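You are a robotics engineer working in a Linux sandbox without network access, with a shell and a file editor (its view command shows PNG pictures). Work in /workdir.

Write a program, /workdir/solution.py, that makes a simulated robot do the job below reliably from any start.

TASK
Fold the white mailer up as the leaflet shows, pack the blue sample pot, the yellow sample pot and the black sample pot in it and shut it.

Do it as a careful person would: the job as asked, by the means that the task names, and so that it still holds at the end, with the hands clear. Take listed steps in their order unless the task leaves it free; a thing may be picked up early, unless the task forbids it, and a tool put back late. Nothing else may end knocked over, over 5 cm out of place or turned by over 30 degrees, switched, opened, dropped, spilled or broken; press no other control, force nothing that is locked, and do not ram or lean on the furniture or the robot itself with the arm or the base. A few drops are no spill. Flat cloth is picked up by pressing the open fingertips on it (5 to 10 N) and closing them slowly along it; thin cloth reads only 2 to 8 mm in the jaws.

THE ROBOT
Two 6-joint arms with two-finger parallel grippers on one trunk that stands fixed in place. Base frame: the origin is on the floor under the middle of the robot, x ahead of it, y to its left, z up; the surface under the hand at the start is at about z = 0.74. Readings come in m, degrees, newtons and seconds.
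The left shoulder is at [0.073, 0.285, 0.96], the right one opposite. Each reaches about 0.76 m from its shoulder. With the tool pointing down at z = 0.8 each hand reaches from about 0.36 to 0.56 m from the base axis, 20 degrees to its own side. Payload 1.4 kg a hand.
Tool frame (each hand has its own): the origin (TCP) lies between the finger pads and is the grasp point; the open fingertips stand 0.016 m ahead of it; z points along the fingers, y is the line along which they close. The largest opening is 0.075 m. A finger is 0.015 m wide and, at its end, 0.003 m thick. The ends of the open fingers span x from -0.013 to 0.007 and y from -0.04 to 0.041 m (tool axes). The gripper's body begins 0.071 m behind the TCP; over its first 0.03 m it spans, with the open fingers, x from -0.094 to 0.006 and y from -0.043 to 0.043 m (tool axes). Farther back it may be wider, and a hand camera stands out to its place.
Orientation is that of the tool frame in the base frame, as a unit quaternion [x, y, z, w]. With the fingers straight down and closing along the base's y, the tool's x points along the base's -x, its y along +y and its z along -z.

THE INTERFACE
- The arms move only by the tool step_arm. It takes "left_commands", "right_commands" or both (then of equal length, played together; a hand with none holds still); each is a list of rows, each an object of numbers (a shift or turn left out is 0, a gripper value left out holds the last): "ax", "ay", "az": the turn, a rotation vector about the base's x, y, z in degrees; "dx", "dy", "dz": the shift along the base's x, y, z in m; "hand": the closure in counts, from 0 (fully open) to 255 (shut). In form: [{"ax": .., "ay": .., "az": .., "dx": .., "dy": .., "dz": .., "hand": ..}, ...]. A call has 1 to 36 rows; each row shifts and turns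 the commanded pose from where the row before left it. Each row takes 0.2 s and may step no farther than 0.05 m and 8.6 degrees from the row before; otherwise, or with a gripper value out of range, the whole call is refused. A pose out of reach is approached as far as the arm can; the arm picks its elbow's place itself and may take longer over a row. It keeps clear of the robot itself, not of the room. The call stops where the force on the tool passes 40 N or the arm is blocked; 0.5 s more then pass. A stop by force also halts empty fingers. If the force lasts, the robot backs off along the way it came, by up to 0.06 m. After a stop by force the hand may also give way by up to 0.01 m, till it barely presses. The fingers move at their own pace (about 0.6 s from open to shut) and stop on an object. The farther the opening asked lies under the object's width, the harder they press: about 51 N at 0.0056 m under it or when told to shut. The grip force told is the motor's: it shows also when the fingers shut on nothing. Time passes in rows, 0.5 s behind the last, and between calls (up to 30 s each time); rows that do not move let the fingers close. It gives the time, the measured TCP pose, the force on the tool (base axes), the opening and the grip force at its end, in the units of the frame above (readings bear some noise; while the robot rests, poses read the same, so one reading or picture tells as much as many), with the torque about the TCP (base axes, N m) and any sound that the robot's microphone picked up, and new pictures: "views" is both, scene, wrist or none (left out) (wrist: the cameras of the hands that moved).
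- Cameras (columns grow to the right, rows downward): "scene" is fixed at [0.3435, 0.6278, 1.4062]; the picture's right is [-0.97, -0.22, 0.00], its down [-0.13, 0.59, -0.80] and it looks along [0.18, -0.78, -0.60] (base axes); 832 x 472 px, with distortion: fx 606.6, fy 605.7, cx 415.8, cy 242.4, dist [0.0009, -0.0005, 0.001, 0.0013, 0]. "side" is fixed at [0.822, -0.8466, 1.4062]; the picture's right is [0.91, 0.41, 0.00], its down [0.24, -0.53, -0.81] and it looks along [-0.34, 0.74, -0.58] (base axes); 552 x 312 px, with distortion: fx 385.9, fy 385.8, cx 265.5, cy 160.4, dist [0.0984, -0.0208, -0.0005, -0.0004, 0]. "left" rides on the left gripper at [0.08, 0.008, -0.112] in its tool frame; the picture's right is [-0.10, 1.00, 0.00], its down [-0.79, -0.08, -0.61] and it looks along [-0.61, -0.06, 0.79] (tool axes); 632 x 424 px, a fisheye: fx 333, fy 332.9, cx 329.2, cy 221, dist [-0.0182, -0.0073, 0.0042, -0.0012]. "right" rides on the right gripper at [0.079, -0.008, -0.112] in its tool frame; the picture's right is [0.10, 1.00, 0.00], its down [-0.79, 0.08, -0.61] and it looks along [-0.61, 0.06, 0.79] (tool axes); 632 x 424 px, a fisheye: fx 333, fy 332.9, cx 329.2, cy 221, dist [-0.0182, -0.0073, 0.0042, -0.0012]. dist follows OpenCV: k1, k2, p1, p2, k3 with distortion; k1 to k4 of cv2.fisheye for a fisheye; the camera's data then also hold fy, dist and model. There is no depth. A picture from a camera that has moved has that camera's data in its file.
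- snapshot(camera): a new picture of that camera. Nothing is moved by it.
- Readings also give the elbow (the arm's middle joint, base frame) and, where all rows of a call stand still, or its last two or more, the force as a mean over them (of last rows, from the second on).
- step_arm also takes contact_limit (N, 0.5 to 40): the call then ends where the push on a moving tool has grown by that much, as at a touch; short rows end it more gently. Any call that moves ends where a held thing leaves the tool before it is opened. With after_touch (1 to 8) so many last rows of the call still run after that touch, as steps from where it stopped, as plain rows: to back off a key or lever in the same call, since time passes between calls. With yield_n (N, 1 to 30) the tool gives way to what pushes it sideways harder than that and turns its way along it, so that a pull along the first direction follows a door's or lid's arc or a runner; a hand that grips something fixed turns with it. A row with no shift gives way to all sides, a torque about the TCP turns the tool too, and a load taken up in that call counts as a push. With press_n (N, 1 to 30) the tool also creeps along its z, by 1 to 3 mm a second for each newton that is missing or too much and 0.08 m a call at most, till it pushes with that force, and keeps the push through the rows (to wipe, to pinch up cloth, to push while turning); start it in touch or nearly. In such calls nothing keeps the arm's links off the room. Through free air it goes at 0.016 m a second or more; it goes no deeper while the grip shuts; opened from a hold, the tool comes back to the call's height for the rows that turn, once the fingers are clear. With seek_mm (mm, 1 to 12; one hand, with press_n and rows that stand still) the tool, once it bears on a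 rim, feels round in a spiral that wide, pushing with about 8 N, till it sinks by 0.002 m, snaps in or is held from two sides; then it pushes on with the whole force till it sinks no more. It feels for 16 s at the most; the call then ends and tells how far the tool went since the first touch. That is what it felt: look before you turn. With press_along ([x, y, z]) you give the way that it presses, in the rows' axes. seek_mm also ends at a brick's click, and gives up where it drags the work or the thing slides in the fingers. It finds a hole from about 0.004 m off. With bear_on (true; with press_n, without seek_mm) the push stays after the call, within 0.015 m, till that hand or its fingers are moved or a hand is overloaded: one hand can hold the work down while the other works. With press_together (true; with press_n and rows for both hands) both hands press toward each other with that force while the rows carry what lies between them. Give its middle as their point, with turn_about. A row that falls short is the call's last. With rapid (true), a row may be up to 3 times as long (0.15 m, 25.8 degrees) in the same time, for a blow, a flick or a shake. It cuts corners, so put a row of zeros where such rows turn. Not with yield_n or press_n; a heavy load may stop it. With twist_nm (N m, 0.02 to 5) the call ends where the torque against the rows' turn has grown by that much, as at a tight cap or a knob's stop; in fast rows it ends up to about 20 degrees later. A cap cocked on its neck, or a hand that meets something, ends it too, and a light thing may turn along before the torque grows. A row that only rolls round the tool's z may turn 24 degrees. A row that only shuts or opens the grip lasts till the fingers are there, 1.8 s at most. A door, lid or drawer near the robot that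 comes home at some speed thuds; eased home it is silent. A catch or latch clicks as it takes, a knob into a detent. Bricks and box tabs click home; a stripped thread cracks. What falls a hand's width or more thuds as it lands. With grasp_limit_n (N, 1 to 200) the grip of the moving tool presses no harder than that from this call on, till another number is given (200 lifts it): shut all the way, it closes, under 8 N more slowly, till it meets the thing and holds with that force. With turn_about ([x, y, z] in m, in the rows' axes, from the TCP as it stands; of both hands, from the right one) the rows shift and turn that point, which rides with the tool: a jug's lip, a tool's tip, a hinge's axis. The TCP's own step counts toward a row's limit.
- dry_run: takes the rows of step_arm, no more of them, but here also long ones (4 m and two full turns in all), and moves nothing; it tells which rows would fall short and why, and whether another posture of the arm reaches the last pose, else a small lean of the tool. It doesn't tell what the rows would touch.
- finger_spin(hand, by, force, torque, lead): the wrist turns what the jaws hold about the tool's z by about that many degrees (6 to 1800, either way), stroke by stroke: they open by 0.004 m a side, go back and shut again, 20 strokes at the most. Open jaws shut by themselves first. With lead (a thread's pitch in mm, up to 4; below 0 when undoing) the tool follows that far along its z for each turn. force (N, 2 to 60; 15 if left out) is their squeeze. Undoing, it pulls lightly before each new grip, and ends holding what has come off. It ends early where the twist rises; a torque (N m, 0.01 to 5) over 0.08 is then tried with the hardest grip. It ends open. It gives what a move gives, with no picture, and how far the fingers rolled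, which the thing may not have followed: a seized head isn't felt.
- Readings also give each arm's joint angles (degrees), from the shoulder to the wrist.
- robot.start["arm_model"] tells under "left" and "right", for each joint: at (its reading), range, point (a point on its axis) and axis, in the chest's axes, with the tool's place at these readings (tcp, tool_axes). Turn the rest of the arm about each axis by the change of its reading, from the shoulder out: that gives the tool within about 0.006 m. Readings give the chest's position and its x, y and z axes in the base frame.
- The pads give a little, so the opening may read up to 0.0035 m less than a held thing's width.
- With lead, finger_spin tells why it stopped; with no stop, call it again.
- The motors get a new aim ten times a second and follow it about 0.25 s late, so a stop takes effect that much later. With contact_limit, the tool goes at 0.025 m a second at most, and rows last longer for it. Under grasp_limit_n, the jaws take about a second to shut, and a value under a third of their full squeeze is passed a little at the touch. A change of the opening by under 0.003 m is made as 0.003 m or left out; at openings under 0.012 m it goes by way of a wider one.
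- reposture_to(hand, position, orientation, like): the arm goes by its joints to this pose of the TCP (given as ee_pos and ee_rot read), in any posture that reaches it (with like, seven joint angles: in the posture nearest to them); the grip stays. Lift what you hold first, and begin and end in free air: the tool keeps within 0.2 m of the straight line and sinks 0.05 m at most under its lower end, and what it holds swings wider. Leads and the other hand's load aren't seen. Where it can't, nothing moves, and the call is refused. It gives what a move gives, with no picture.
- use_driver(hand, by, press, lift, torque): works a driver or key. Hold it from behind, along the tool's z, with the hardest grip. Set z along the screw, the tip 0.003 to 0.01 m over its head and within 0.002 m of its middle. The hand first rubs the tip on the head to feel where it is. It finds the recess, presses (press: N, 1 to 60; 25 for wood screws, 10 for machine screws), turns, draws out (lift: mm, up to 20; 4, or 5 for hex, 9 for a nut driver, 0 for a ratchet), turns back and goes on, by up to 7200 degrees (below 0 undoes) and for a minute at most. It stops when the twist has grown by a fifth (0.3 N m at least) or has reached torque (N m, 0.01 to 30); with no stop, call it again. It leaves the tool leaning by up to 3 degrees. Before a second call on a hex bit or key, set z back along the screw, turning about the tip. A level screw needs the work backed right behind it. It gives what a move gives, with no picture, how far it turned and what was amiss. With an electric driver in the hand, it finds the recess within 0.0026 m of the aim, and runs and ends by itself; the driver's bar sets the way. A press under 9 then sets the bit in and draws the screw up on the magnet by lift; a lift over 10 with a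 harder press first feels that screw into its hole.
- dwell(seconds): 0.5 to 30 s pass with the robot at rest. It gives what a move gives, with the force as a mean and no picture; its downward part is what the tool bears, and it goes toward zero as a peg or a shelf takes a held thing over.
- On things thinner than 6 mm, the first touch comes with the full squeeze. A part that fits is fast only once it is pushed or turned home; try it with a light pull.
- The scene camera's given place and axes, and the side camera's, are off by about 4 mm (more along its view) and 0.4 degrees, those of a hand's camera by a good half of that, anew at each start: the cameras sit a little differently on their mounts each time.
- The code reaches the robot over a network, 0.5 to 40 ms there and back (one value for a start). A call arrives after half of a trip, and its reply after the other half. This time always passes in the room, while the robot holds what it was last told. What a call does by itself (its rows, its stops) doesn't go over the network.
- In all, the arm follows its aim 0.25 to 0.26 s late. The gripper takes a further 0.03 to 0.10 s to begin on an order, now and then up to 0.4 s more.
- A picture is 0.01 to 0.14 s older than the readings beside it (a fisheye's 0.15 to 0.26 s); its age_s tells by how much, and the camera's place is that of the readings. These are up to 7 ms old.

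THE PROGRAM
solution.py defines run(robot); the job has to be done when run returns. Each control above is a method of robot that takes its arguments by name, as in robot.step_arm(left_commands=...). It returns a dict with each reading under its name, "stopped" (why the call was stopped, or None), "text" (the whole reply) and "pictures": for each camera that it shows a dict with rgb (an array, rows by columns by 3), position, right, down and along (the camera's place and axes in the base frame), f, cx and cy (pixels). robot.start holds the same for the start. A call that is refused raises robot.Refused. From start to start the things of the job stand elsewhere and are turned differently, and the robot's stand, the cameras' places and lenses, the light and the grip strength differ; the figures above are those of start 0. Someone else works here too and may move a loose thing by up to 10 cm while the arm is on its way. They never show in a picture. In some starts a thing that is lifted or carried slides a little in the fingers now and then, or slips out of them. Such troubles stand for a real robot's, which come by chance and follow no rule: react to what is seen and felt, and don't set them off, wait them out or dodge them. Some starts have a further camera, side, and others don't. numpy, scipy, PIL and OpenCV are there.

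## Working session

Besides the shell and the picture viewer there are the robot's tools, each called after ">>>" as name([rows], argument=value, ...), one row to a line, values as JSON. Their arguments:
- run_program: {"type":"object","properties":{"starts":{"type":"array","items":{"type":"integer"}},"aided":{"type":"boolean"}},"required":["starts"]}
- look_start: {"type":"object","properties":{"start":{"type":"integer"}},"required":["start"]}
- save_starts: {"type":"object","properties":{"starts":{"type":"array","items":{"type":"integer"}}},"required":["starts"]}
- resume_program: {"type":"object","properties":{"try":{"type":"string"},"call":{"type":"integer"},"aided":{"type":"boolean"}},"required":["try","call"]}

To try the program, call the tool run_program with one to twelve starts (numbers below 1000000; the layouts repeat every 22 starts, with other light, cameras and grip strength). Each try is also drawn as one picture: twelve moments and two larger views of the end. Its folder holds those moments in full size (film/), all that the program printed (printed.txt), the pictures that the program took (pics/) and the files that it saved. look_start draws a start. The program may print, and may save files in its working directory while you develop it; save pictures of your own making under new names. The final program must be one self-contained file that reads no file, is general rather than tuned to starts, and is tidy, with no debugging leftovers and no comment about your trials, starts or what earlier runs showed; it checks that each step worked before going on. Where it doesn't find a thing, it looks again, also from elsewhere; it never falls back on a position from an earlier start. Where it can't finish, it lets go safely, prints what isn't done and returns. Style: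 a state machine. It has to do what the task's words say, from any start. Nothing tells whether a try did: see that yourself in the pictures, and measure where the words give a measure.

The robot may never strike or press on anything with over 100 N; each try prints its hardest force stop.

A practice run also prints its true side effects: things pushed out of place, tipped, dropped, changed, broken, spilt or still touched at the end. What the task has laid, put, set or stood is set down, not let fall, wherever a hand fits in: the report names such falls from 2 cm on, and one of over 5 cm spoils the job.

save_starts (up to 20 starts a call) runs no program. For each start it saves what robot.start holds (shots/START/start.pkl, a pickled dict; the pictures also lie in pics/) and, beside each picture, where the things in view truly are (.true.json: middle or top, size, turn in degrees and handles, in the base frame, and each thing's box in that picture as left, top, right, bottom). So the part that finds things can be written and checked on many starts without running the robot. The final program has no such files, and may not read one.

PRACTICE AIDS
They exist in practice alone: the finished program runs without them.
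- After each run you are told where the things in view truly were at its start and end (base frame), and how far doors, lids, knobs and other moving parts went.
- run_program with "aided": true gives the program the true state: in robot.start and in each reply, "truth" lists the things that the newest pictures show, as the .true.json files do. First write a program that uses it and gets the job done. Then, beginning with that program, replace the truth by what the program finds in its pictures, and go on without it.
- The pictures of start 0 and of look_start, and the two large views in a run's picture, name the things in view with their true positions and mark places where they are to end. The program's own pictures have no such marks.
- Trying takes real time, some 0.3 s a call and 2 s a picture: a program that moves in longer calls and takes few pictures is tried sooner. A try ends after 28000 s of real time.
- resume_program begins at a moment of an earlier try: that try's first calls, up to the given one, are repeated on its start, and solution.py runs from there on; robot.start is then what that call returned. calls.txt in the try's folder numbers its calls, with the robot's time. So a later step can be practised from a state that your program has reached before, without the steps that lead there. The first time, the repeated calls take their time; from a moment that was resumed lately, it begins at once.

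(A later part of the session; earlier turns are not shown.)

View /workdir/runs/086_start12/film.png

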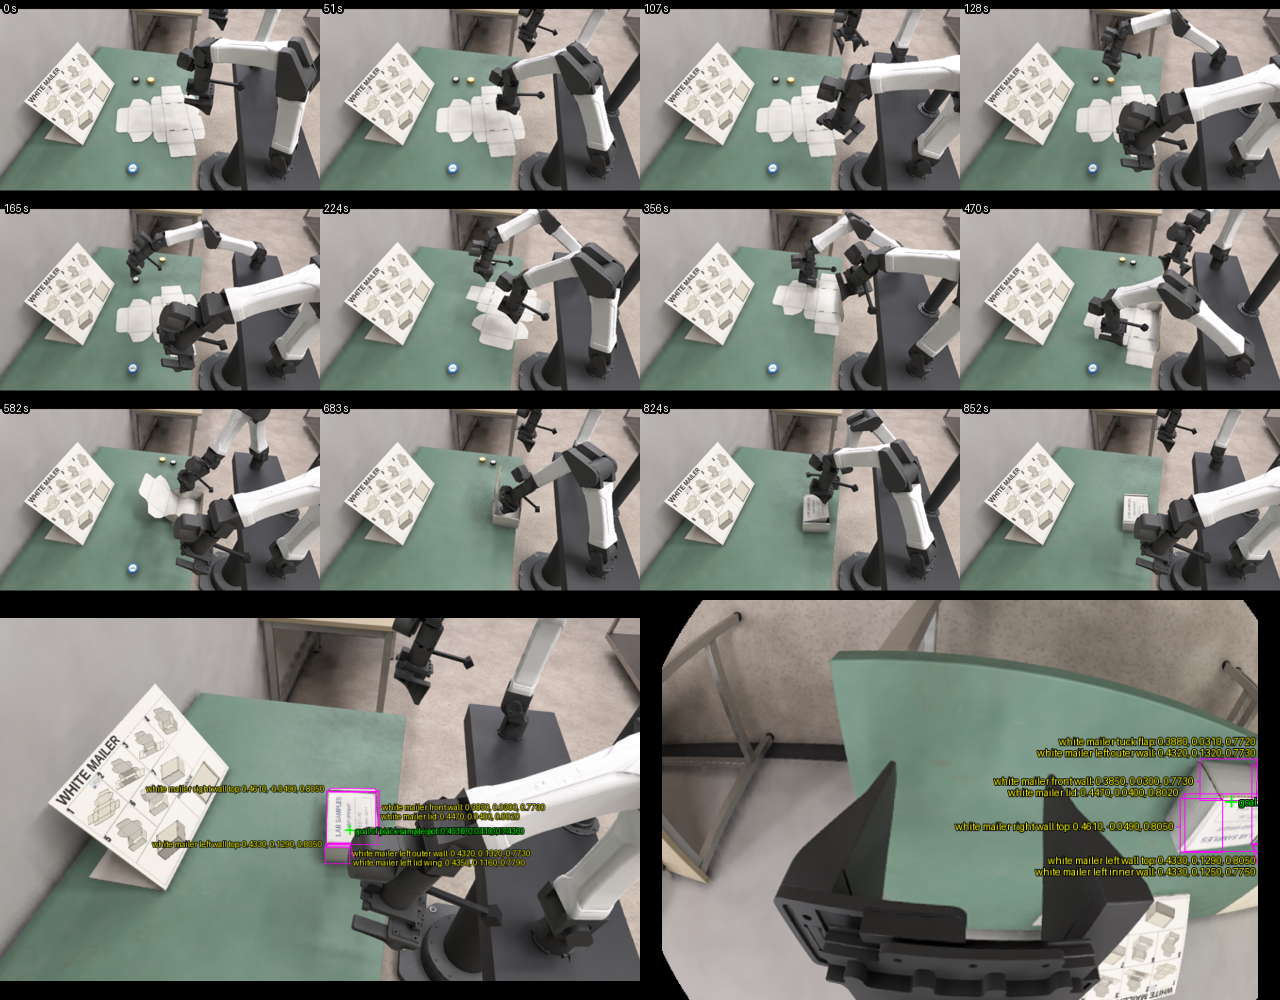

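```bash
cd /workdir; wc -l src/*.py; cat dev/ov.sh; cat dev/lg.sh; ls runs | tail -15
```

```text
  249 src/p1_geometry.py
  264 src/p2_vision.py
  313 src/p3_robot.py
  921 src/p4_job.py
 1747 total
#!/bin/bash
# ov.sh run : setbacks, oracles and ends
for d in $(ls -dv /workdir/runs/$(printf %03d $1)_start*); do echo "== ${d##*_}"; awk '/^#[0-9]+ t=/{n=$1} /^ +#[0-9]+/{n=$1} /^[a-z_]+: |^STUCK|^DONE|ORACLE|MISFIT|Traceback|Error/{print n, substr($0,1,110)} /SHORT/{i=index($0,"SHORT"); print n, substr($0,i-12,130)}' $d/log.txt | awk '{k=$0; sub(/^[^ ]+ /,"",k); if(k==p){c++} else {if(c) print "    x" c+1; c=0; print}; p=k} END{if(c) print "    x" c+1}'; done
#!/bin/bash
# lg.sh run/start from to
d=$(ls -d /workdir/runs/$(printf %03d ${1%/*})_start${1#*/} | tail -1)
awk -v a=$2 -v b=$3 '{ if (match($0,/#[0-9]+/) && RSTART<6) n=substr($0,RSTART+1,RLENGTH-1)+0; if (n>=a && n<=b) print }' $d/log.txt | cut -c1-${4:-190}
085_start7
085_start8
085_start9
086_start1
086_start10
086_start12
086_start13
086_start14
086_start15
086_start16
086_start17
086_start18
086_start19
086_start20
086_start21
```

```bash
cd /workdir; sed -n 1,420p src/p4_job.py
```

```text
# ---------------------------------------------------------------- places on the mailer

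class Cut:
    """An upright plane across a hinge, with u outward from the origin and z up from the table.

    The jaws close along u. A hand leans outward by lean; finger is 1 for the outer fingertip,
    -1 for the inner one and 0 for the middle, with the fingers gap apart.
    """

    def __init__(self, box, origin, outward, heading, pitch=0):
        self.frame = box @ Frame((*origin, 0), rz(outward))
        self.heading, self.pitch = heading - outward, pitch

    def lever(self, finger, gap):
        return TIP + [0, np.sign(tool(self.heading)[0, 1]) * finger * gap / 2, 0]

    def way(self, point, lean, finger=0, gap=0, jaws=None, push=None, pitch=None):
        axes = ry(lean) @ tool(self.heading, self.pitch if pitch is None else pitch)
        push = None if push is None else (push[0], 0, push[1])
        return way(self.frame, (point[0], 0, point[1]), axes, jaws, push,
                   lever=self.lever(finger, gap))

    def locate(self, pose, finger=0, gap=0):
        return (self.frame.inv() @ pose @ self.lever(finger, gap))[::2]


def on_flap(angle, radius):
    """In a cut, the point of a flap at that radius from its hinge."""
    return polar(angle, radius) + [0, CARD / 2]


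def on_inner_wall(outer, top, inner, radius, below):
    """In a cut, a point of the inner wall, or below its outer face, for these hinge angles."""
    slope = outer + top + inner
    return (on_flap(outer, 63) + polar(outer + top, 6.9) + polar(slope, radius)
            + polar(slope - 90, below))


LID_HINGE = np.array([61.5, 0.0, 64.5])
UPRIGHT_LID = Mailer(Frame(), {'back wall': 90}).frames()['lid']


def lowered(box, angle):
    """The mailer's frame, turned along with a lid that is lowered from upright by the angle."""
    return box @ Frame(LID_HINGE - ry(-angle) @ LID_HINGE, ry(-angle))


def under(lid):
    """The mailer's frame below such a turned one."""
    return on_table(*(lid @ LID_HINGE - rz(lid.yaw) @ LID_HINGE)[:2], lid.yaw)


def on_wing(angle, radius, outside=0.0):
    """x and distance from the middle of a point on a wing of the upright lid."""
    return np.array([61.5, 82]) + polar(90 + angle, radius) + polar(angle, outside)


def astride_lid(lid, hand, x, y, gap, jaws=None, push=None, up=68, pitch=72):
    """A hand that comes from its side of the lid, with its front fingertip at x and y."""
    m = SIDE[hand]
    axes = tool(-90 * m, pitch)
    lever = TIP - [0, np.sign(axes[0, 1]) * gap / 2, 0]
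    push = None if push is None else (push[0], m * push[1], 0)
    return way(lid, (x, m * y, LID_HINGE[2] + up), axes, jaws, push, lever=lever)


def azimuth(hand, point):
    return np.degrees(np.arctan2(point[1] - 285 * SIDE[hand], point[0] - 70))


def stretch(points):
    """How far points on the table are from the nearer shoulder."""
    return np.hypot(points[..., 0] - 70, abs(points[..., 1]) - 285)


def span(pitch):
    """The stretch at which a hand with that pitch still takes a pot with ease."""
    return 468 + 4.1 * pitch


# ---------------------------------------------------------------- the job

GRASP = np.array([-5.5, 0.0, 6.0])  # where a pot's cap sits between the pads
CAP = 18.0  # the height of that point on a standing pot
FULL = 200  # no limit on the squeeze
SETTLE = 6  # seconds in which a held crease takes its set
MIDDLE = (55, 0, 0)  # of the flat blank
BERTHS = {'blue': (22, 29, 4, 42), 'yellow': (22, -29, -4, 42), 'black': (-20, 0, 0, 20)}

# For the right hand, mirrored for the left: x, y, height, heading, pitch and roll.
CALIBRATION = [(300, -190, 140, 60, -10, 0), (390, -70, 110, 40, 5, 0), (320, -40, 70, 90, 25, -15),
               (310, 0, 90, 10, 10, 20), (390, 10, 60, 115, 25, -15), (450, -30, 70, 60, 30, 0),
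               (500, -110, 60, 20, 25, -20), (510, -100, 90, 100, 10, -25),
               (410, -190, 55, 90, 20, 0), (350, -150, 100, 70, -15, 10),
               (410, -170, 60, 10, 15, 20), (440, -80, 60, 125, 15, -20),
               (350, -80, 70, -15, 0, 0)]

# For the left hand, mirrored for the right: x, y, heading and pitch.
OVERLOOKS = [(330, 260, 60, 12), (410, 330, 5, 28), (345, 300, -20, 5), (410, 250, -15, 28),
             (410, 380, 20, 28)]

# Places on the flat blank where a fingertip can press to slide it.
SPOTS = np.array([(x, m * y, 0) for m in (1, -1) for x, y in (
    (0, 60), (-35, 125), (35, 125), (0, 190), (-92, 55), (-92, 115), (93, 55), (93, 115),
    (150, 50), (215, 50), (195, 105), (268, 40))] + [(0, 0, 0), (93, 0, 0), (185, 0, 0)], float)


class Job:
    """A state machine: each state is a method that gives the name of the next state."""
    VISITS = 8

    def __init__(self, robot):
        self.bot = Bot(robot)
        self.state = 'survey'
        self.visits = Counter()
        self.mailer = self.table = self.carrying = None
        self.pots, self.lid_in, self.packed, self.latched = {}, {}, [], []
        self.first = self.hand = 'right'
        self.holding, self.rolled = set(), set()

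    def run(self):
        while self.state != 'done':
            self.visits[self.state, self.hand] += 1
            if self.visits[self.state, self.hand] > self.VISITS:
                raise Stuck('it kept failing')
            try:
                self.state = getattr(self, self.state)()
            except Setback as setback:
                print(f'{self.state}: {setback}')
                self.let_go()

    # ------------------------------------------------------------ looking

    @property
    def box(self):
        return on_table(*self.mailer.pose.p[:2], self.mailer.pose.yaw)

    @property
    def lid(self):
        return self.mailer.frames()['lid'] @ UPRIGHT_LID.inv()

    def angle(self, hinge):
        return self.mailer.angles[hinge]

    def expect(self, angles=None, pose=None):
        self.mailer = self.mailer.changed(pose, angles)

    def park(self, *hands):
        self.bot.both({hand: [way(WORLD, (330, 360 * SIDE[hand], 160), tool(0, 15), OPEN)]
                       for hand in hands}, step=45, turn=8.4)

    def overlook(self, x, y, heading, pitch):
        """Pictures of the whole table, with each hand over its side."""
        self.bot.both({hand: [way(WORLD, (x, m * y, 190), tool(m * heading, pitch), OPEN), PAUSE]
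                       for hand, m in SIDE.items()}, step=45, turn=8.4)
        return [self.bot.picture(camera) for camera in (*HANDS, 'scene')]

    def viewpoint(self, hand, place, higher=0):
        """A pose from which the hand's camera sees that place past the fingers."""
        heading = -60 * SIDE[hand]
        x, y = place[:2] - polar(heading, 170 + higher)
        return way(WORLD, (np.clip(x, 260, 430), y, 190 + higher), tool(heading, 28), OPEN)

    def fit(self, pictures, mailer, doubts):
        """How well the hands' pictures bear out the mailer that fits best, and that mailer."""
        loose = np.array([15, 15, 0.3, 0.003, 0.003, 0.15])
        if self.holding:
            loose[2:5] = 2, 0.03, 0.03
        slack = {name: 4.0 for name in HINGES if abs(mailer.angles[name]) > 5}
        slack |= dict.fromkeys(doubts, 8.0)
        mailer = refine(pictures, mailer, loose, slack, (16, 10, 6, 4, 2))[0]
        for hinge, (low, high) in doubts.items():
            mailer = scan(pictures, mailer, hinge, low, high)
        mailer = refine(pictures, mailer, loose, slack, (5, 4, 3, 2, 2))[0]
        return support(pictures[:2], mailer)[0], mailer

    def look(self, doubts=None, still=()):
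        """Finds the mailer anew; doubts gives the ranges of the hinges that may stand anyhow.

        Hands that hold the mailer or are named in still take their pictures where they are.
        """
        free = [hand for hand in HANDS if hand not in self.holding and hand not in still]
        expected = self.mailer.changed(self.box)
        for higher in (0, 40, 80):
            if free:
                self.bot.both({hand: [self.viewpoint(hand, self.box.p, higher), PAUSE]
                               for hand in free}, step=45, turn=8.4)
            pictures = [self.bot.picture(hand) for hand in HANDS]
            share, mailer = self.fit(pictures, expected, doubts or {})
            if share < 0.63:
                more = pictures + [self.bot.picture('scene')]
                moved = search(more, expected, 120 + higher, 30 + 2 * higher, 10)
                share, mailer = max((share, mailer), self.fit(more, moved, doubts or {}),
                                    key=lambda fit: fit[0])
            if share > 0.52:
                self.mailer = mailer
                return pictures
        raise Setback('the mailer was not found')

    def find_pots(self):
        """Finds the pots that are not packed yet, and the table with what else stands on it."""
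        points = grid(150, 800, -650, 650, 2.5, POT_HEIGHT)
        inside = (abs(self.box.inv() @ points)[..., :2] < [70, 100]).all(-1)
        pictures = self.overlook(*OVERLOOKS[0])
        for pose in OVERLOOKS[1:]:
            pictures += self.overlook(*pose)
            table = self.table or Table(pictures, self.mailer, ())
            allowed = (table.value(table.inside, points) > 5) & (stretch(points) < 700) & ~inside
            found = {colour: find_pot(pictures, colour, points, 2.5, allowed)
                     for colour in POTS if colour not in self.packed}
            self.pots = {colour: place for colour, (place, score) in found.items() if score > 0.2}
            if all(score > 0.4 for _, score in found.values()):
                break
        if len(self.pots) < len(found):
            raise Setback('a pot was not found')
        self.table = self.table or Table(pictures, self.mailer, self.pots.values())

    # ------------------------------------------------------------ handling

    def release(self, hand, back=75):
        """Opens a hand where it is and draws it back along its fingers."""
        pose = self.bot.pose(hand)
        self.bot.move(hand, Way(pose, min(self.bot.width(hand) + 26, OPEN)), PAUSE,
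                      Way(pose @ Frame((0, 0, -back))), squeeze=FULL)
        self.holding.discard(hand)

    def let_go(self):
        """Frees both hands and takes them clear of everything."""
        for hand in HANDS:
            for _ in range(2):
                try:
                    if hand == self.carrying:
                        pose = self.bot.pose(hand)
                        self.bot.move(hand, way(WORLD, (*(pose @ GRASP)[:2], CAP + CARD), pose.R,
                                                lever=GRASP), step=10)
                    self.carrying = None if hand == self.carrying else self.carrying
                    self.release(hand, 60)
                    pose = self.bot.pose(hand)
                    self.bot.move(hand, Way(Frame((*pose.p[:2], max(pose.p[2], TABLE + 140)),
                                                  pose.R)))
                    self.park(hand)
                    break
                except Setback:
                    self.carrying = None if hand == self.carrying else self.carrying
        self.holding.clear()

    def grip_card(self, hand, what, squeeze=FULL, layers=1):
        if not 0.8 < self.bot.grip(hand, squeeze) < 4 * layers + 2:
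            raise Setback(f'the {what} is not in the jaws')

    def bearing(self, hand, place, least):
        """A heading, and the lowest pitch from least on, at which a hand can take a pot."""
        for pitch in range(least, 52, 3):
            for heading in azimuth(hand, place) + np.array([0, 30, -30, 60, -60]):
                if stretch(place) < span(pitch) + 10 and self.bot.reaches(
                        hand, way(WORLD, (*place, 50), tool(heading, pitch), lever=GRASP)):
                    return heading, pitch
        raise Setback('a pot is out of reach')

    def pick(self, colour, least):
        """Takes a pot, after a look from just above it. Gives the hand and its pitch."""
        place = self.pots.pop(colour)
        hand = 'left' if place[1] > 0 else 'right'

        def grasp(back, height, opening=None, step=None):
            return way(WORLD, (*(place - polar(heading, back)), height), tool(heading, pitch),
                       opening, step=step, lever=GRASP)

        for _ in range(4):
            heading, pitch = self.bearing(hand, place, least)
            self.bot.move(hand, grasp(20, 85, OPEN), PAUSE, squeeze=FULL)
            points = grid(*place[0] + [-130, 130], *place[1] + [-130, 130], 1.5, POT_HEIGHT)
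            before, (place, score) = place, find_pot([self.bot.picture(hand)], colour, points, 1.5)
            if score < 0.2:
                raise Setback(f'the {colour} pot is not where it was seen')
            if np.linalg.norm(place - before) < 20:
                break
        self.bot.move(hand, grasp(0, 55), grasp(0, CAP, step=12))
        if not 20 < self.bot.grip(hand, 25) < 47:
            raise Setback(f'the {colour} pot is not in the jaws')
        self.carrying = hand
        return hand, pitch

    def carry(self, hand, *ways):
        self.bot.move(hand, *ways)
        if self.bot.width(hand) < 20:
            self.carrying = None
            raise Setback('the pot slipped out')

    def slide(self, path):
        """Slides the flat blank along a list of poses, as far as two fingertips can follow it."""
        spots = np.array([pose @ SPOTS for pose in path])
        on_top = (self.table.value(self.table.inside, spots) > 20) & (spots[..., 0] > 300)
        left, right = (on_top & (spots[..., 1] * m > -100)
                       & (np.linalg.norm(spots[..., :2] - [70, 285 * m], axis=2) < 490)
                       for m in (1, -1))
        apart = spots[:, :, None, 1] - spots[:, None, :, 1] > 140
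        lasts = np.cumprod(left[:, :, None] & right[:, None] & apart, 0).sum(0)
        spans = np.minimum(np.linalg.norm(SPOTS[:, None] - SPOTS, axis=2), 300)
        pair = np.unravel_index(np.argmax(lasts + spans / 400), lasts.shape)
        last = lasts[pair] - 1
        if last < 1:
            raise Stuck('the blank is out of reach')

        def touch(hand, k, height=0, push=None):
            place = spots[k, pair[HANDS.index(hand)], :2]
            axes = tool(-15 * SIDE[hand], np.interp(place[0], [300, 380], [3, 15]))
            return way(WORLD, (*place, CARD + height), axes, 0, push)

        def miss(hand, k):
            return (touch(hand, k).pose @ TIP - self.bot.pose(hand) @ TIP) * [1, 1, 0]

        down = (0, 0, -5)
        self.bot.both({hand: [touch(hand, 0, 60), touch(hand, 0, 11)] for hand in HANDS})
        self.bot.both({hand: [touch(hand, 0), touch(hand, 0, 0, down)] for hand in HANDS}, step=5)
        start = {hand: miss(hand, 0) for hand in HANDS}
        self.bot.both({hand: [touch(hand, k, 0, down) for k in range(1, last + 1)]
                       for hand in HANDS})
        for _ in range(2):
            lag = {hand: miss(hand, last) - start[hand] for hand in HANDS}
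            if max(map(np.linalg.norm, lag.values())) > 4:
                self.bot.both({hand: [Way(Frame(lag[hand]) @ self.bot.aim(hand))]
                               for hand in HANDS}, step=8)
        self.bot.both({hand: [Way(self.bot.pose(hand)), touch(hand, last, 15),
                              touch(hand, last, 70)] for hand in HANDS}, step=20)
        self.expect(pose=path[last])

    def prise(self, hand, cut, length, angle):
        """Pins a flat flap's hinge under one finger, hooks its edge with the other and rolls up."""
        edge = polar(angle, length)[0] + 4
        u, lean, down = max(edge - OPEN, -8), 4 if angle < 3 else 0, (0, -20)
        gap = edge - u
        self.bot.move(hand, cut.way((u, 75), 2, -1, gap, gap), cut.way((u, 13), 2, -1, gap))
        self.bot.move(hand, cut.way((u, CARD), lean, -1, gap),
                      cut.way((u, CARD), lean, -1, gap, push=down), step=6)
        gap = self.bot.grip(hand, 12)
        pin = (cut.locate(self.bot.pose(hand), -1, gap)[0], CARD)
        for roll, turn, squeeze in ((15, 2.5, 7), (36, 5, 12)):
            pitch = roll / 3.6
            self.bot.move(hand, jaws(0), cut.way(pin, -roll, -1, gap, None, down, pitch),
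                          turn=turn, squeeze=squeeze)
            gap = self.bot.width(hand)
            if gap < length - 7:
                break
        self.bot.move(hand, cut.way(pin, -roll, -1, gap, OPEN, down, pitch),
                      cut.way(pin, -0.7 * roll, -1, OPEN, None, (0, -10), pitch),
                      cut.way((pin[0], 8), -0.5 * roll, -1, OPEN, pitch=pitch),
                      cut.way((pin[0], 45), 0, -1, OPEN), PAUSE, squeeze=FULL)

    def bend(self, hand, cut, length, angle, to, rest, pitch, hold):
        """Takes a raised flap by its faces, bends it over and lets it spring back to rest."""
        cut.pitch, gap = pitch, 28
        lean = min(50, 90 - angle)
        along, across = polar(90 - lean), polar(180 - lean)
        edge = on_flap(angle, length) + polar(angle - 90, CARD / 2) - 2 * across
        lowest = 4.5 + 5.5 * np.sin(np.radians(pitch)) * along[1]
        depth = min((edge[1] - lowest) / along[1], length - 20)
        self.bot.move(hand, cut.way(edge + 22 * along + [0, 15], lean, 1, gap, gap),
                      cut.way(edge + 12 * along, lean, 1, gap))
        self.bot.move(hand, cut.way(edge - depth * along, lean, 1, gap), step=8)
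        self.bot.move(hand, *[
            cut.way(on_flap(angle + (90 - lean - angle) * share, length) - depth * along
                    + (1 - share) * across * gap / 2, lean, jaws=gap)
            for share, gap in ((0, 18), (0.15, 10), (0.4, 3), (0.7, 0), (1, 0), (1, 0))],
            squeeze=FULL)
        if self.bot.width(hand) < 0.8:
            raise Setback('the flap is not in the jaws')
        radius = length - depth
        for start, end, lag, press, more in ((90 - lean, 90, 5, 5, 0),
                                             (90, to, (to - 90) / 5, 7, 5)):
            self.bot.move(hand, *[
                cut.way(on_flap(a, radius), 90 - a - lag * share, push=(0, -press),
                        pitch=pitch + more)
                for share in np.linspace(0.2, 1, 5) for a in [start + (end - start) * share]],
                turn=5)
        if hold:
            self.bot.wait(hold)
        self.bot.move(hand, *[cut.way(on_flap(a, radius), 90 - a)
                              for a in np.linspace(to, rest, 4)[1:]], jaws(24), PAUSE)
        clear = on_flap(rest, length + 25)
        self.bot.move(hand, cut.way(clear, 90 - rest), cut.way(clear + [0, 30], 0))

    def crease(self, hinge, hand, place, length, to, enough, pitch, hold):
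        """Creases a flap that starts flat on the table, till it rests at enough degrees."""
        rest = (0.647 if hold else 0.57) * (to - 12)
        self.look({hinge: (0, 100)})
        for _ in range(7):
            angle, cut = self.angle(hinge), Cut(self.box, *place)
            if angle >= enough:
                return
            if angle < 17:
                self.prise(hand, cut, length, max(angle, 0))
                self.expect({hinge: angle + 10})
                self.look({hinge: (0, 45)}, still=[hand])
            else:
                self.park(OTHER[hand])
                self.bend(hand, cut, length, angle, to, rest, pitch, hold)
                self.expect({hinge: rest})
                self.look({hinge: (0, 110)})
        raise Setback(f'the {hinge} does not stay up')

    def at_front_wall(self, box, hand, height, opening=None, push=None, step=None):
        m = SIDE[hand]
        return way(box, (-61.5, 62 * m, height), tool(-90 * m, 30), opening, push, step)

    def hold_front_wall(self, hand):
        if hand not in self.holding:
            self.bot.move(hand, self.at_front_wall(self.box, hand, 110, 34),
                          self.at_front_wall(self.box, hand, 38, step=15))
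            self.grip_card(hand, 'front wall')
            self.holding.add(hand)

    def hold_side_wall(self, hand):
        """Holds the mailer down by a finished side."""
        def at(back=0, opening=None, push=None, step=None):
            x, z = np.array([25, 28]) + polar(132, back)
            return way(self.box, (x, 89.8 * SIDE[hand], z), tool(0, 42), opening, push, step)

        self.bot.move(hand, at(85, 35), at(step=15))
        self.grip_card(hand, 'side wall', 40, layers=3)
```

```bash
cd /workdir; sed -n 420,921p src/p4_job.py
```

```text
        self.grip_card(hand, 'side wall', 40, layers=3)
        self.holding.add(hand)
        self.bot.move(hand, at(push=(0, 0, -9)), step=10)

    def held_lid(self, hand):
        return self.bot.pose(hand) @ self.lid_in[hand]

    def grip_lid(self, hand):
        self.grip_card(hand, 'lid', layers=3)
        lid = self.held_lid(OTHER[hand]) if OTHER[hand] in self.holding else self.lid
        self.lid_in[hand] = self.bot.pose(hand).inv() @ lid
        self.holding.add(hand)
        self.bot.relax(hand)

    def fold_wing(self, hand):
        """Bends a wing in by its faces, then pinches it flat on the lid and keeps hold of both."""
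        m, hinge, lid = SIDE[hand], hand + ' wing', self.held_lid(OTHER[hand])

        def at(angle, radius=32, opening=None, step=None):
            x, y = on_wing(angle, radius)
            height = LID_HINGE[2] + 66 + (radius - 32) / np.tan(np.radians(66))
            return way(lid, (x, m * y, height), tool(m * (angle - 90), 66), opening, step=step)

        def pinch(angle, gap, force=0):
            return astride_lid(lid, hand, *on_wing(angle, 38, CARD / 2), gap, gap,
                               polar(angle, -force))

        if self.angle(hinge) < 40:
            start = max(self.angle(hinge), 0)
            self.bot.move(hand, at(start, 100, 28), at(start, step=20))
            self.grip_card(hand, 'wing', 20)
            self.bot.move(hand, *[at(angle) for angle in np.linspace(start, 108, 9)[1:]], turn=6)
            self.bot.move(hand, at(91), at(73), at(56), jaws(24), PAUSE, at(56, 90), squeeze=FULL)
            lid = self.held_lid(OTHER[hand])
        self.bot.move(hand, astride_lid(lid, hand, 35, 165, 64, 64),
                      astride_lid(lid, hand, 32, 120, 64))
        self.bot.move(hand, pinch(56, 64), pinch(72, 64, 0.5), pinch(90, 62, 1.5),
                      pinch(108, 56, 2), pinch(125, 44, 2), step=8)
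        self.bot.move(hand, pinch(140, 28, 1), pinch(152, 20), pinch(162, 14), PAUSE, step=6)
        self.bot.move(hand, pinch(176, 4)._replace(jaws=0), PAUSE, step=6, squeeze=10)
        self.grip_lid(hand)
        self.expect({hinge: 172})

    def leave_lid(self, hand, x=42.5, gap=26):
        """Opens a hand on the lid, with its front finger at x, and draws it out sideways."""
        lid = self.held_lid(hand)
        y = abs((lid.inv() @ self.bot.pose(hand) @ TIP)[1])
        self.bot.move(hand, astride_lid(lid, hand, x, y, gap, gap), PAUSE,
                      astride_lid(lid, hand, x, 110, gap)._replace(step=12),
                      astride_lid(lid, hand, x, 150, gap, up=85, pitch=55), squeeze=FULL)
        self.holding.discard(hand)

    def workplace(self, y):
        return on_table(min(380, self.table.far - 315), y, 0)

    def sweep(self):
        """The poses by which the flat blank gets sideways, keeping short of what stands behind."""
        m = 1 if wrap(self.box.yaw) > 0 else -1
        goal = on_table(min(400, self.table.far - 255), -90 * m, 90 * m)
        path = [self.box.toward(goal, share, MIDDLE) for share in np.linspace(0, 1, 11)]
        limit = max(self.table.far - 20, (self.box @ OUTLINE)[:, 0].max())
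        return [Frame((min(limit - (pose @ OUTLINE)[:, 0].max(), 0), 0, 0)) @ pose for pose in path]

    def out_of_the_way(self, points, colour, margin=0):
        """Where a pot is clear of the blank and the hands at work, and within reach for packing."""
        x, y = points[..., 0] - margin, abs(points[..., 1]) - margin
        clear = (x > 370) & (y > np.interp(x, [460, 480, 530, 560], [405, 345, 345, 300]))
        for pose in self.sweep():
            flat = pose.inv() @ points
            clear &= ~np.any([within(panel, flat, 40 + margin) for panel in PANELS.values()], 0)
        return clear & (stretch(points) < span(BERTHS[colour][3]) - margin)

    # ------------------------------------------------------------ states

    def survey(self):
        """Finds the flat blank."""
        self.park(*HANDS)
        pictures = [self.bot.picture('scene')]
        for pose in [None] + OVERLOOKS:
            pictures += self.overlook(*pose) if pose else []
            mailer = search(pictures, Mailer(on_table(440, 30, 0)), 256, 180, 16)
            self.mailer = refine(pictures, mailer, [30, 30, 0.1, 0.001, 0.001, 0.2], {},
                                 (24, 16, 10, 6, 4, 2, 2))[0]
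            share, count = support(pictures, self.mailer)
            if share > 0.6 and count > 150:
                self.expect(dict.fromkeys(HINGES, 0.0), self.box)
                return 'calibrate'
        raise Stuck('the mailer was not found')

    def calibrate(self):
        """Learns where the hands truly are from their cameras' views of the blank."""
        fixed = [0.01] * 3 + [1e-4] * 3
        for hand in HANDS:
            arm, m, good = self.bot.arms[hand], -SIDE[hand], 0
            arm.forget()
            targets = [way(WORLD, (x, m * y, z), tool(m * heading, pitch, m * roll), OPEN * (k % 2))
                       for k, (x, y, z, heading, pitch, roll) in enumerate(CALIBRATION)]
            views = [self.viewpoint(hand, np.array([390, 90 * m * k])) for k in (-1, 0, 1)]
            for target in views + targets:
                self.bot.move(hand, target, PAUSE, PAUSE)
                picture = self.bot.picture(hand)
                for reaches in ((12, 8, 5, 3, 2, 2), (45, 30, 30, 20, 12, 8, 5, 3, 2, 2)):
                    mailer, twists, remaining = refine([picture], self.mailer, fixed,
                                                       dict.fromkeys(HINGES, 0.3), reaches)
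                    share, count = support([picture], mailer)
                    if share > 0.85 and count > 40:
                        arm.learn(self.bot.camera_effects(hand), twists[0], remaining[0])
                        good += 1
                        break
            self.park(hand)
            if good < 7:
                return 'survey'
        before = self.box
        self.look()
        shift = before.twist_to(self.box)
        unmoved = np.linalg.norm(shift[:3]) < 4 and abs(np.degrees(shift[5])) < 1.2
        return 'clear_pots' if unmoved else 'survey'

    def clear_pots(self):
        """Sets aside one pot that stands where the blank or the hands will pass."""
        self.find_pots()
        for colour in sorted(self.pots, key=lambda colour: self.pots[colour][0]):
            place = self.pots[colour]
            if self.out_of_the_way(np.r_[place, TABLE], colour):
                continue
            points = Table.POINTS
            good = (self.out_of_the_way(points, colour, 12) & (self.table.room > 35)
                    & (points[..., 1] * place[1] > 0) & (stretch(points) < span(15)))
            for other in self.pots.keys() - {colour}:
                good &= np.linalg.norm(points[..., :2] - self.pots[other], axis=-1) > 78
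            if not good.any():
                continue
            goal = min(points[good][:, :2], key=lambda p: np.hypot(p[0] - 585, abs(p[1]) - 395))
            hand, pitch = self.pick(colour, 15)

            def over(height, step=None):
                return way(WORLD, (*goal, CAP + height), tool(azimuth(hand, goal), pitch),
                           step=step, lever=GRASP)

            self.carry(hand, Way(Frame((0, 0, 40)) @ self.bot.pose(hand)), over(40))
            self.carry(hand, over(-1, step=10))
            self.carrying = None
            self.bot.move(hand, jaws(OPEN), PAUSE, over(80), squeeze=FULL)
            return 'clear_pots'
        return 'turn_blank'

    def turn_blank(self):
        """Slides the blank sideways on, so that one hand reaches each of its ends."""
        self.look()
        path = self.sweep()
        error = self.box.twist_to(path[-1])
        if np.linalg.norm(error[:3]) > 18 or abs(np.degrees(error[5])) > 7:
            self.slide(path)
            return 'turn_blank'
        self.first = self.hand = 'right' if self.box.yaw > 0 else 'left'
        return 'raise_front_wall'

    def raise_front_wall(self):
        m = -SIDE[self.first]
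        self.crease('front wall', self.first, ((-61.5, 35 * m), 180, -90 * m), 62.8,
                    to=143, enough=78, pitch=20, hold=SETTLE)
        return 'face_mailer'

    def face_mailer(self):
        """Tows the mailer round by its front wall till that faces the robot."""
        hand, m, box = self.first, -SIDE[self.first], self.box
        goal = self.workplace(-75 * m) @ Frame(R=rz(3 * m))
        error = box.twist_to(goal)
        if np.linalg.norm(error[:3]) < 25 and abs(np.degrees(error[5])) < 9:
            return 'fold_back_ear'
        corner = np.array([-61.5, -70 * m, 38])

        def at(pose, height=0, opening=None, step=None):
            return way(pose, corner + [0, 0, height], tool(-90 * m), opening, step=step)

        self.park(OTHER[hand])
        self.bot.move(hand, at(box, 70, 40), at(box, step=15))
        self.grip_card(hand, 'front wall')
        self.bot.move(hand, *[at(box.toward(goal, share, corner))
                              for share in np.linspace(0, 1, 7)[1:]], step=15, turn=5)
        self.bot.move(hand, jaws(30), PAUSE, at(goal, 70))
        self.expect(pose=goal)
        self.look()
        return 'face_mailer'

    def fold_back_ear(self):
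        m = SIDE[self.hand]
        self.crease(self.hand + ' back ear', self.hand, ((88, 90 * m), 90 * m, 0), 56,
                    to=143, enough=76, pitch=23, hold=SETTLE)
        return 'fold_front_ear'

    def fold_front_ear(self):
        hand, m, hinge = self.hand, SIDE[self.hand], self.hand + ' front ear'
        if self.visits['fold_front_ear', hand] > 1:
            self.look({hinge: (0, 110)})
        start, box = self.angle(hinge) + 8, self.box
        if start > 86:
            return 'crease_side_flap'

        def at(angle, height=34, opening=None, behind=0):
            place = np.array([-61.5, 90 * m]) + polar(m * (90 - angle + behind), 36)
            axes = tool(m * (90 - angle), np.interp(angle, [60, 150], [0, 25]))
            return way(box, (*place, height), axes, opening)

        self.hold_front_wall(OTHER[hand])
        self.bot.move(hand, at(start, 110, 40, 18), at(start, behind=18)._replace(step=15))
        self.bot.move(hand, at(start, opening=0), PAUSE, PAUSE, squeeze=FULL)
        if self.bot.width(hand) < 0.8:
            raise Setback('the ear is not in the jaws')
        self.bot.move(hand, *[at(angle) for angle in np.linspace(start, 150, 12)[1:]])
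        self.bot.wait(SETTLE)
        self.bot.move(hand, *[at(angle) for angle in np.linspace(150, 86, 5)[1:]],
                      jaws(24), PAUSE, at(86, 110))
        self.expect({hinge: 86})
        return 'fold_front_ear'

    def crease_side_flap(self):
        """Tips the mailer to get a finger under a side flap, and breaks that one's creases."""
        hand, holder, m = self.hand, OTHER[self.hand], SIDE[self.hand]
        outer, top = hand + ' outer wall', hand + ' wall top'
        if self.visits['crease_side_flap', hand] > 1:
            self.look({outer: (0, 75), top: (0, 60)})
        if self.angle(outer) > 30:
            return 'shift_mailer'
        self.hold_front_wall(holder)
        box = self.box
        cut = Cut(box, (-35, 93.2 * m), 90 * m, 0, 10)

        def push(outer, top, inner, lean, force=0, radius=32):
            return cut.way(on_inner_wall(outer, top, inner, radius, 4), lean,
                           push=polar(outer + top + inner + 90, force))

        def wall(height, push=None, step=None):
            return self.at_front_wall(box, holder, height, push=push, step=step)

        self.bot.both({hand: [cut.way((150, 110), 30, jaws=0), cut.way((152, 30), 50),
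                              cut.way((146, 9), 50)], holder: [wall(74, step=8)]})
        self.bot.move(hand, cut.way((116, 8), 50), step=10)
        self.bot.both({hand: [push(angle, 0, 0, 50, 0, radius)
                              for angle, radius in ((8, 42), (14, 38), (20, 34), (26, 32))],
                       holder: [wall(62), wall(50), wall(38), wall(38, (0, 0, -11))]})
        self.bot.move(hand, push(40, 5, 4, 50, 1), push(55, 6, 5, 42, 1), push(72, 6, 5, 32, 1),
                      push(90, 7, 6, 22, 2), step=12)
        for angles, force in (((20, 12), 4), ((40, 10), 4), ((62, 9), 3)):
            self.bot.move(hand, push(90, *angles, 20, force), step=6)
        self.bot.move(hand, push(85, 40, 0, 20), push(65, 30, 0, 30), push(45, 25, 0, 35),
                      push(25, 25, 0, 35, radius=42), cut.way((185, 130), 30))
        self.bot.move(holder, wall(38))
        self.expect({outer: 46, top: 20})
        self.park(hand)
        return 'crease_side_flap'

    def shift_mailer(self):
        """Tows the mailer over to the other hand's side, or to the middle when both are done."""
        holder, last = OTHER[self.hand], self.hand != self.first
        goal = self.workplace(0 if last else 90 * SIDE[holder])
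        self.hold_front_wall(holder)
        self.park(self.hand)
        self.bot.move(holder, self.at_front_wall(goal, holder, 38), step=15)
        self.bot.move(holder, jaws(30), PAUSE, self.at_front_wall(goal, holder, 110))
        self.holding.clear()
        self.expect(pose=goal)
        self.hand = holder
        return 'raise_back_wall' if last else 'fold_back_ear'

    def raise_back_wall(self):
        """Raises the back wall by its ears, hand over hand, and holds it upright."""
        self.look({'back wall': (0, 90)})
        box, start = self.box, max(self.angle('back wall'), 0)
        first, holder = self.hand, OTHER[self.hand]

        def ear(hand, angle, pitch, opening=None, back=0, press=0, step=None):
            x, z = on_flap(angle, 27) + polar(angle + 90, 34) + polar(90 + pitch, back)
            return way(box, (61.5 + x, 90 * SIDE[hand], z), tool(0, pitch), opening,
                       (0, 0, -press), step)

        def take(hand, angle, pitch):
            self.bot.move(hand, ear(hand, angle, pitch, 35, 80), ear(hand, angle, pitch, step=15))
            self.grip_card(hand, 'ear')
            self.holding.add(hand)

        if start < 40:
            self.park(holder)
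            take(first, start, start)
            self.bot.move(first, *[ear(first, angle, angle, press=2)
                                   for angle in np.linspace(start, 44, 5)[1:]], turn=5)
            start = 44
        take(holder, start, start - 47)
        if first in self.holding:
            self.bot.move(first, jaws(30), PAUSE, ear(first, 44, 35, back=70))
            self.holding.discard(first)
        self.park(first)
        path, goal = [], on_table(392, 0, 0)
        for share, press in ((0.25, 3), (0.5, 4), (0.75, 6), (1, 10)):
            angle, box = start + (92 - start) * share, self.box.toward(goal, share)
            path.append(ear(holder, angle, min(angle - 47, 42), press=press))
        self.bot.move(holder, *path, turn=5)
        self.expect({'back wall': 90}, goal)
        return 'roll_side'

    def roll_side(self):
        """Rolls a side flap over the ears and down inside, and stays astride it."""
        hand, m = self.hand, SIDE[self.hand]
        if not self.holding:
            if not self.latched:
                return 'raise_back_wall'
            self.look()
            self.hold_side_wall(OTHER[hand])
        self.look({hand + ' outer wall': (20, 90)})
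        self.bot.clicks = 0
        cut = Cut(self.box, (-24, 93.2 * m), 90 * m, 0, 20)

        def push(outer, top, inner, lean, gap=0, force=0):
            point = on_inner_wall(outer, top, inner, 35, CARD / 2 if gap else 4)
            return cut.way(point, lean, -1, gap, gap, polar(outer + top + inner + 90, force))

        if hand in self.rolled:
            # The flap has sprung back curled: stand it up between the open jaws.
            self.bot.move(hand, cut.way((64, 120), 0, 1, OPEN, OPEN), cut.way((64, 52), 0, 1, OPEN),
                          squeeze=FULL)
            self.bot.move(hand, cut.way((2, 52), 0, 1, OPEN), cut.way((2, 56), 25, 1, OPEN),
                          cut.way((2, 56), 25, 1, 44, 44), step=10, turn=5)
        else:
            self.bot.move(hand, cut.way((185, 130), 35, jaws=0), push(28, 25, 0, 40), squeeze=FULL)
            self.bot.move(hand, push(45, 28, 0, 40), push(65, 32, 2, 35), push(88, 40, 4, 30, 0, 1),
                          step=12)
            self.bot.move(hand, push(90, 58, 8, 12, 40, 1.5), push(90, 88, 10, 0, 64, 2),
                          push(90, 95, 25, 0, 60, 3), step=6, turn=4)
        self.rolled.add(hand)
        self.expect({hand + ' wall top': 50, hand + ' inner wall': 62})
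        self.bot.move(hand, push(90, 95, 42, 0, 44, 2), step=6, turn=4)
        self.bot.move(hand, *[cut.way((8, z), 0, 1, gap, gap, (0, -3))
                              for z, gap in ((24, 40), (7, 38))], step=6)
        self.bot.move(hand, *[cut.way((u, z), 0, 1, gap, gap) for u, z, gap in (
            (4, 8, 30), (2, 12, 24), (2.5, 18, 16))], PAUSE, step=6)
        return 'latch_side'

    def latch_side(self):
        """Pinches the double wall and drags it down till both tabs click."""
        hand, m = self.hand, SIDE[self.hand]
        if not self.holding:
            return 'roll_side'
        cut = Cut(self.box, (-24, 93.2 * m), 90 * m, 0, 20)
        for squeeze in (11, 14, 8, 18, 6):
            self.bot.grip(hand, squeeze)
            u, z = cut.locate(self.bot.pose(hand))
            # Rocking makes the outer pad slip, so that the inner one draws the tabs down.
            self.bot.move(hand, *[
                cut.way((u, z - drop), 0, push=(0, -press), pitch=pitch)
                for drop, press, pitch in ((5, 10, 20), (8, 15, 13), (10, 16, 21), (11, 16, 14))],
                step=5, turn=3)
            self.bot.move(hand, cut.way((u, cut.locate(self.bot.pose(hand))[1] + 4), 0))
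            if self.bot.clicks >= 2:
                break
            self.bot.move(hand, jaws(14), PAUSE, cut.way((u, 28), 0), squeeze=FULL)
        self.bot.move(hand, jaws(26), PAUSE, cut.way((u, 110), 0), squeeze=FULL)
        if self.bot.clicks < 2:
            raise Setback('the tabs did not click home')
        self.expect({hand + name: 90 for name in (' outer wall', ' front ear', ' back ear')}
                    | {hand + ' wall top': 85, hand + ' inner wall': 95,
                       'front wall': 90, 'back wall': 90})
        self.latched.append(hand)
        self.park(hand)
        self.release(OTHER[hand])
        self.hand = OTHER[hand]
        return 'roll_side' if len(self.latched) < 2 else 'pack_pots'

    def pack_pots(self):
        """Puts the next pot in."""
        pictures, box = self.look(), self.box
        points = grid(-90, 90, -115, 115, 1.5, POT_HEIGHT + CARD) - WORLD.p
        inside = (abs(points[..., :2]) < [45, 70]).all(-1)
        self.packed = [colour for colour in POTS
                       if find_pot(pictures, colour, box @ points, 1.5, inside)[1] > 0.12]
        if len(self.packed) == len(POTS):
            return 'fold_wings'
        colour = next(colour for colour in POTS if colour not in self.packed)
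        if colour not in self.pots:
            self.find_pots()
        self.park(*HANDS)
        x, y, heading, pitch = BERTHS[colour]
        hand, pitch = self.pick(colour, pitch)

        def at(height, y=y, back=0, step=None):
            return way(box, (x - back, y, CAP + CARD + height), tool(heading, pitch), step=step,
                       lever=GRASP)

        beside, above = at(78, 230 * SIDE[hand], 10), at(78, back=4)
        self.carry(hand, Way(Frame((0, 0, 40)) @ self.bot.pose(hand)), beside)
        self.carry(hand, above, at(30, back=4, step=15))
        self.carry(hand, at(8, back=3, step=8), at(-1, step=4))
        self.carrying = None
        self.bot.move(hand, jaws(50), PAUSE, at(30, back=2, step=10), above, at(100, back=30),
                      squeeze=FULL)
        return 'pack_pots'

    def fold_wings(self):
        """Folds each wing while the other hand holds the lid; the right hand keeps the lid."""
        self.look({'lid': (-15, 30), 'left wing': (0, 110), 'right wing': (0, 110)})
        lid = self.lid
        self.park(*HANDS)
        self.bot.move('right', astride_lid(lid, 'right', 46.5, 175, 30, 30, up=90),
                      astride_lid(lid, 'right', 46.5, 145, 30),
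                      astride_lid(lid, 'right', 46.5, 64, 30)._replace(step=20))
        self.grip_lid('right')
        self.fold_wing('left')
        self.leave_lid('right')
        self.fold_wing('right')
        lid = self.held_lid('left')
        self.bot.move('right', jaws(14), PAUSE, astride_lid(lid, 'right', 51, 63, 14, up=66),
                      PAUSE, step=8, squeeze=FULL)
        self.grip_lid('right')
        self.leave_lid('left')
        self.expect({'left wing': 103}, under(self.held_lid('right')))
        self.look()
        self.lid_in['right'] = self.bot.pose('right').inv() @ self.lid
        return 'tuck_in'

    def tuck_in(self):
        """Lowers the lid, bends the tuck flap behind the front wall and lets the wall keep it."""
        if not self.holding:
            return 'fold_wings'
        box, bias = on_table(440, 50, 12), np.zeros(3)
        grip = self.lid_in['right'].inv()

        def on_tuck_flap(lid, angle, off=3, radius=34):
            x, z = np.array([61.5, 184]) + polar(90 + angle, radius) + polar(angle, off)
            return lid @ (x, -15, z)

        def stage(shut, angle, pitch, force=0, off=3, radius=34):
            lid = lowered(box, shut)
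            point, pose = on_tuck_flap(lid, angle, off, radius), lid @ grip
            push = -force * lid.R @ np.insert(polar(angle), 1, 0)
            brace = -(push @ box.R[:, 0]) * box.R[:, 0]
            return (way(Frame(), point + bias, box.R @ tool(0, pitch), 0, push),
                    Way(pose, force=brace, lever=pose.inv() @ point))

        def advance(*stages):
            left, right = zip(*[stage(*values) for values in stages])
            self.bot.both({'left': left, 'right': right}, step=12)
            error = (on_tuck_flap(self.held_lid('right'), stages[-1][1])
                     - self.bot.pose('left') @ TIP)
            bias[:] += error - (error @ box.R[:, 1]) * box.R[:, 1]
            if np.linalg.norm(bias) > 45:
                raise Setback('the tuck flap does not bend')

        self.park('left')
        self.bot.move('right', *[Way(lowered(self.box.toward(box, share), self.angle('lid')) @ grip)
                                 for share in (0.33, 0.67, 1)], step=12)
        self.bot.move('right', *[Way(lowered(box, shut) @ grip)
                                 for shut in (10, 20, 28, 35, 42, 50, 58)], turn=4)
        self.expect({'lid': 58}, box)
        self.bot.move('left', way(box, (-70, 140, 190), tool(0, 10), 0),
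                      stage(57, 0, 10, off=30)[0], stage(57, 0, 10)[0]._replace(step=10))
        advance((57, 20, 12, 1.2), (57, 40, 15, 2))
        advance((57, 60, 20, 2.6), (57, 80, 30, 3.3), (57, 100, 40, 4.5))
        for _ in range(2):
            advance((57, 125, 50, 5))
        advance((63, 125, 50, 5), (69, 121, 50, 5))
        bias[:] = 0
        advance((70, 100, 50, 1), (70, 95, 50, 0, 18, 29))
        self.expect({'lid': 69, 'tuck flap': 103}, under(self.held_lid('right')))
        return 'shut_lid'

    def shut_lid(self):
        """Takes the lid over with a fingertip and presses it home."""
        box = self.box

        def on_lid(shut, off=0, press=0, step=None):
            return way(Frame(), lowered(box, shut) @ (63 + off, 0, LID_HINGE[2] + 98),
                       box.R @ tool(0, 15), 0, (0, 0, -press), step)

        if self.holding:
            self.bot.move('left', way(box, (-75, 0, 125), tool(0, 30)), on_lid(70, 15),
                          on_lid(70, press=1.5, step=6))
            self.leave_lid('right', 49, 36)
        else:
            self.bot.move('left', on_lid(self.angle('lid'), 50), on_lid(self.angle('lid'), 10))
        self.bot.move('left', *[on_lid(shut, press=2) for shut in (75, 80, 85)],
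                      on_lid(90, press=8), step=5)
        self.bot.wait(SETTLE)
        self.bot.move('left', on_lid(90), on_lid(90, 20), on_lid(90, 70), step=10)
        self.expect({'lid': 90, 'tuck flap': 90, 'left wing': 100, 'right wing': 100})
        return 'check'

    def check(self):
        self.bot.wait(SETTLE)
        self.look({'lid': (30, 93)})
        self.park(*HANDS)
        if self.angle('lid') < 60:
            raise Stuck('the lid has sprung open')
        return 'done' if self.angle('lid') > 85 else 'shut_lid'


def run(robot):
    job = Job(robot)
    try:
        job.run()
        print('The mailer is folded, packed and shut.')
    except (Stuck, robot.Refused) as reason:
        print(f'Not done, from the step {job.state} on: {reason}.')
        job.let_go()
```

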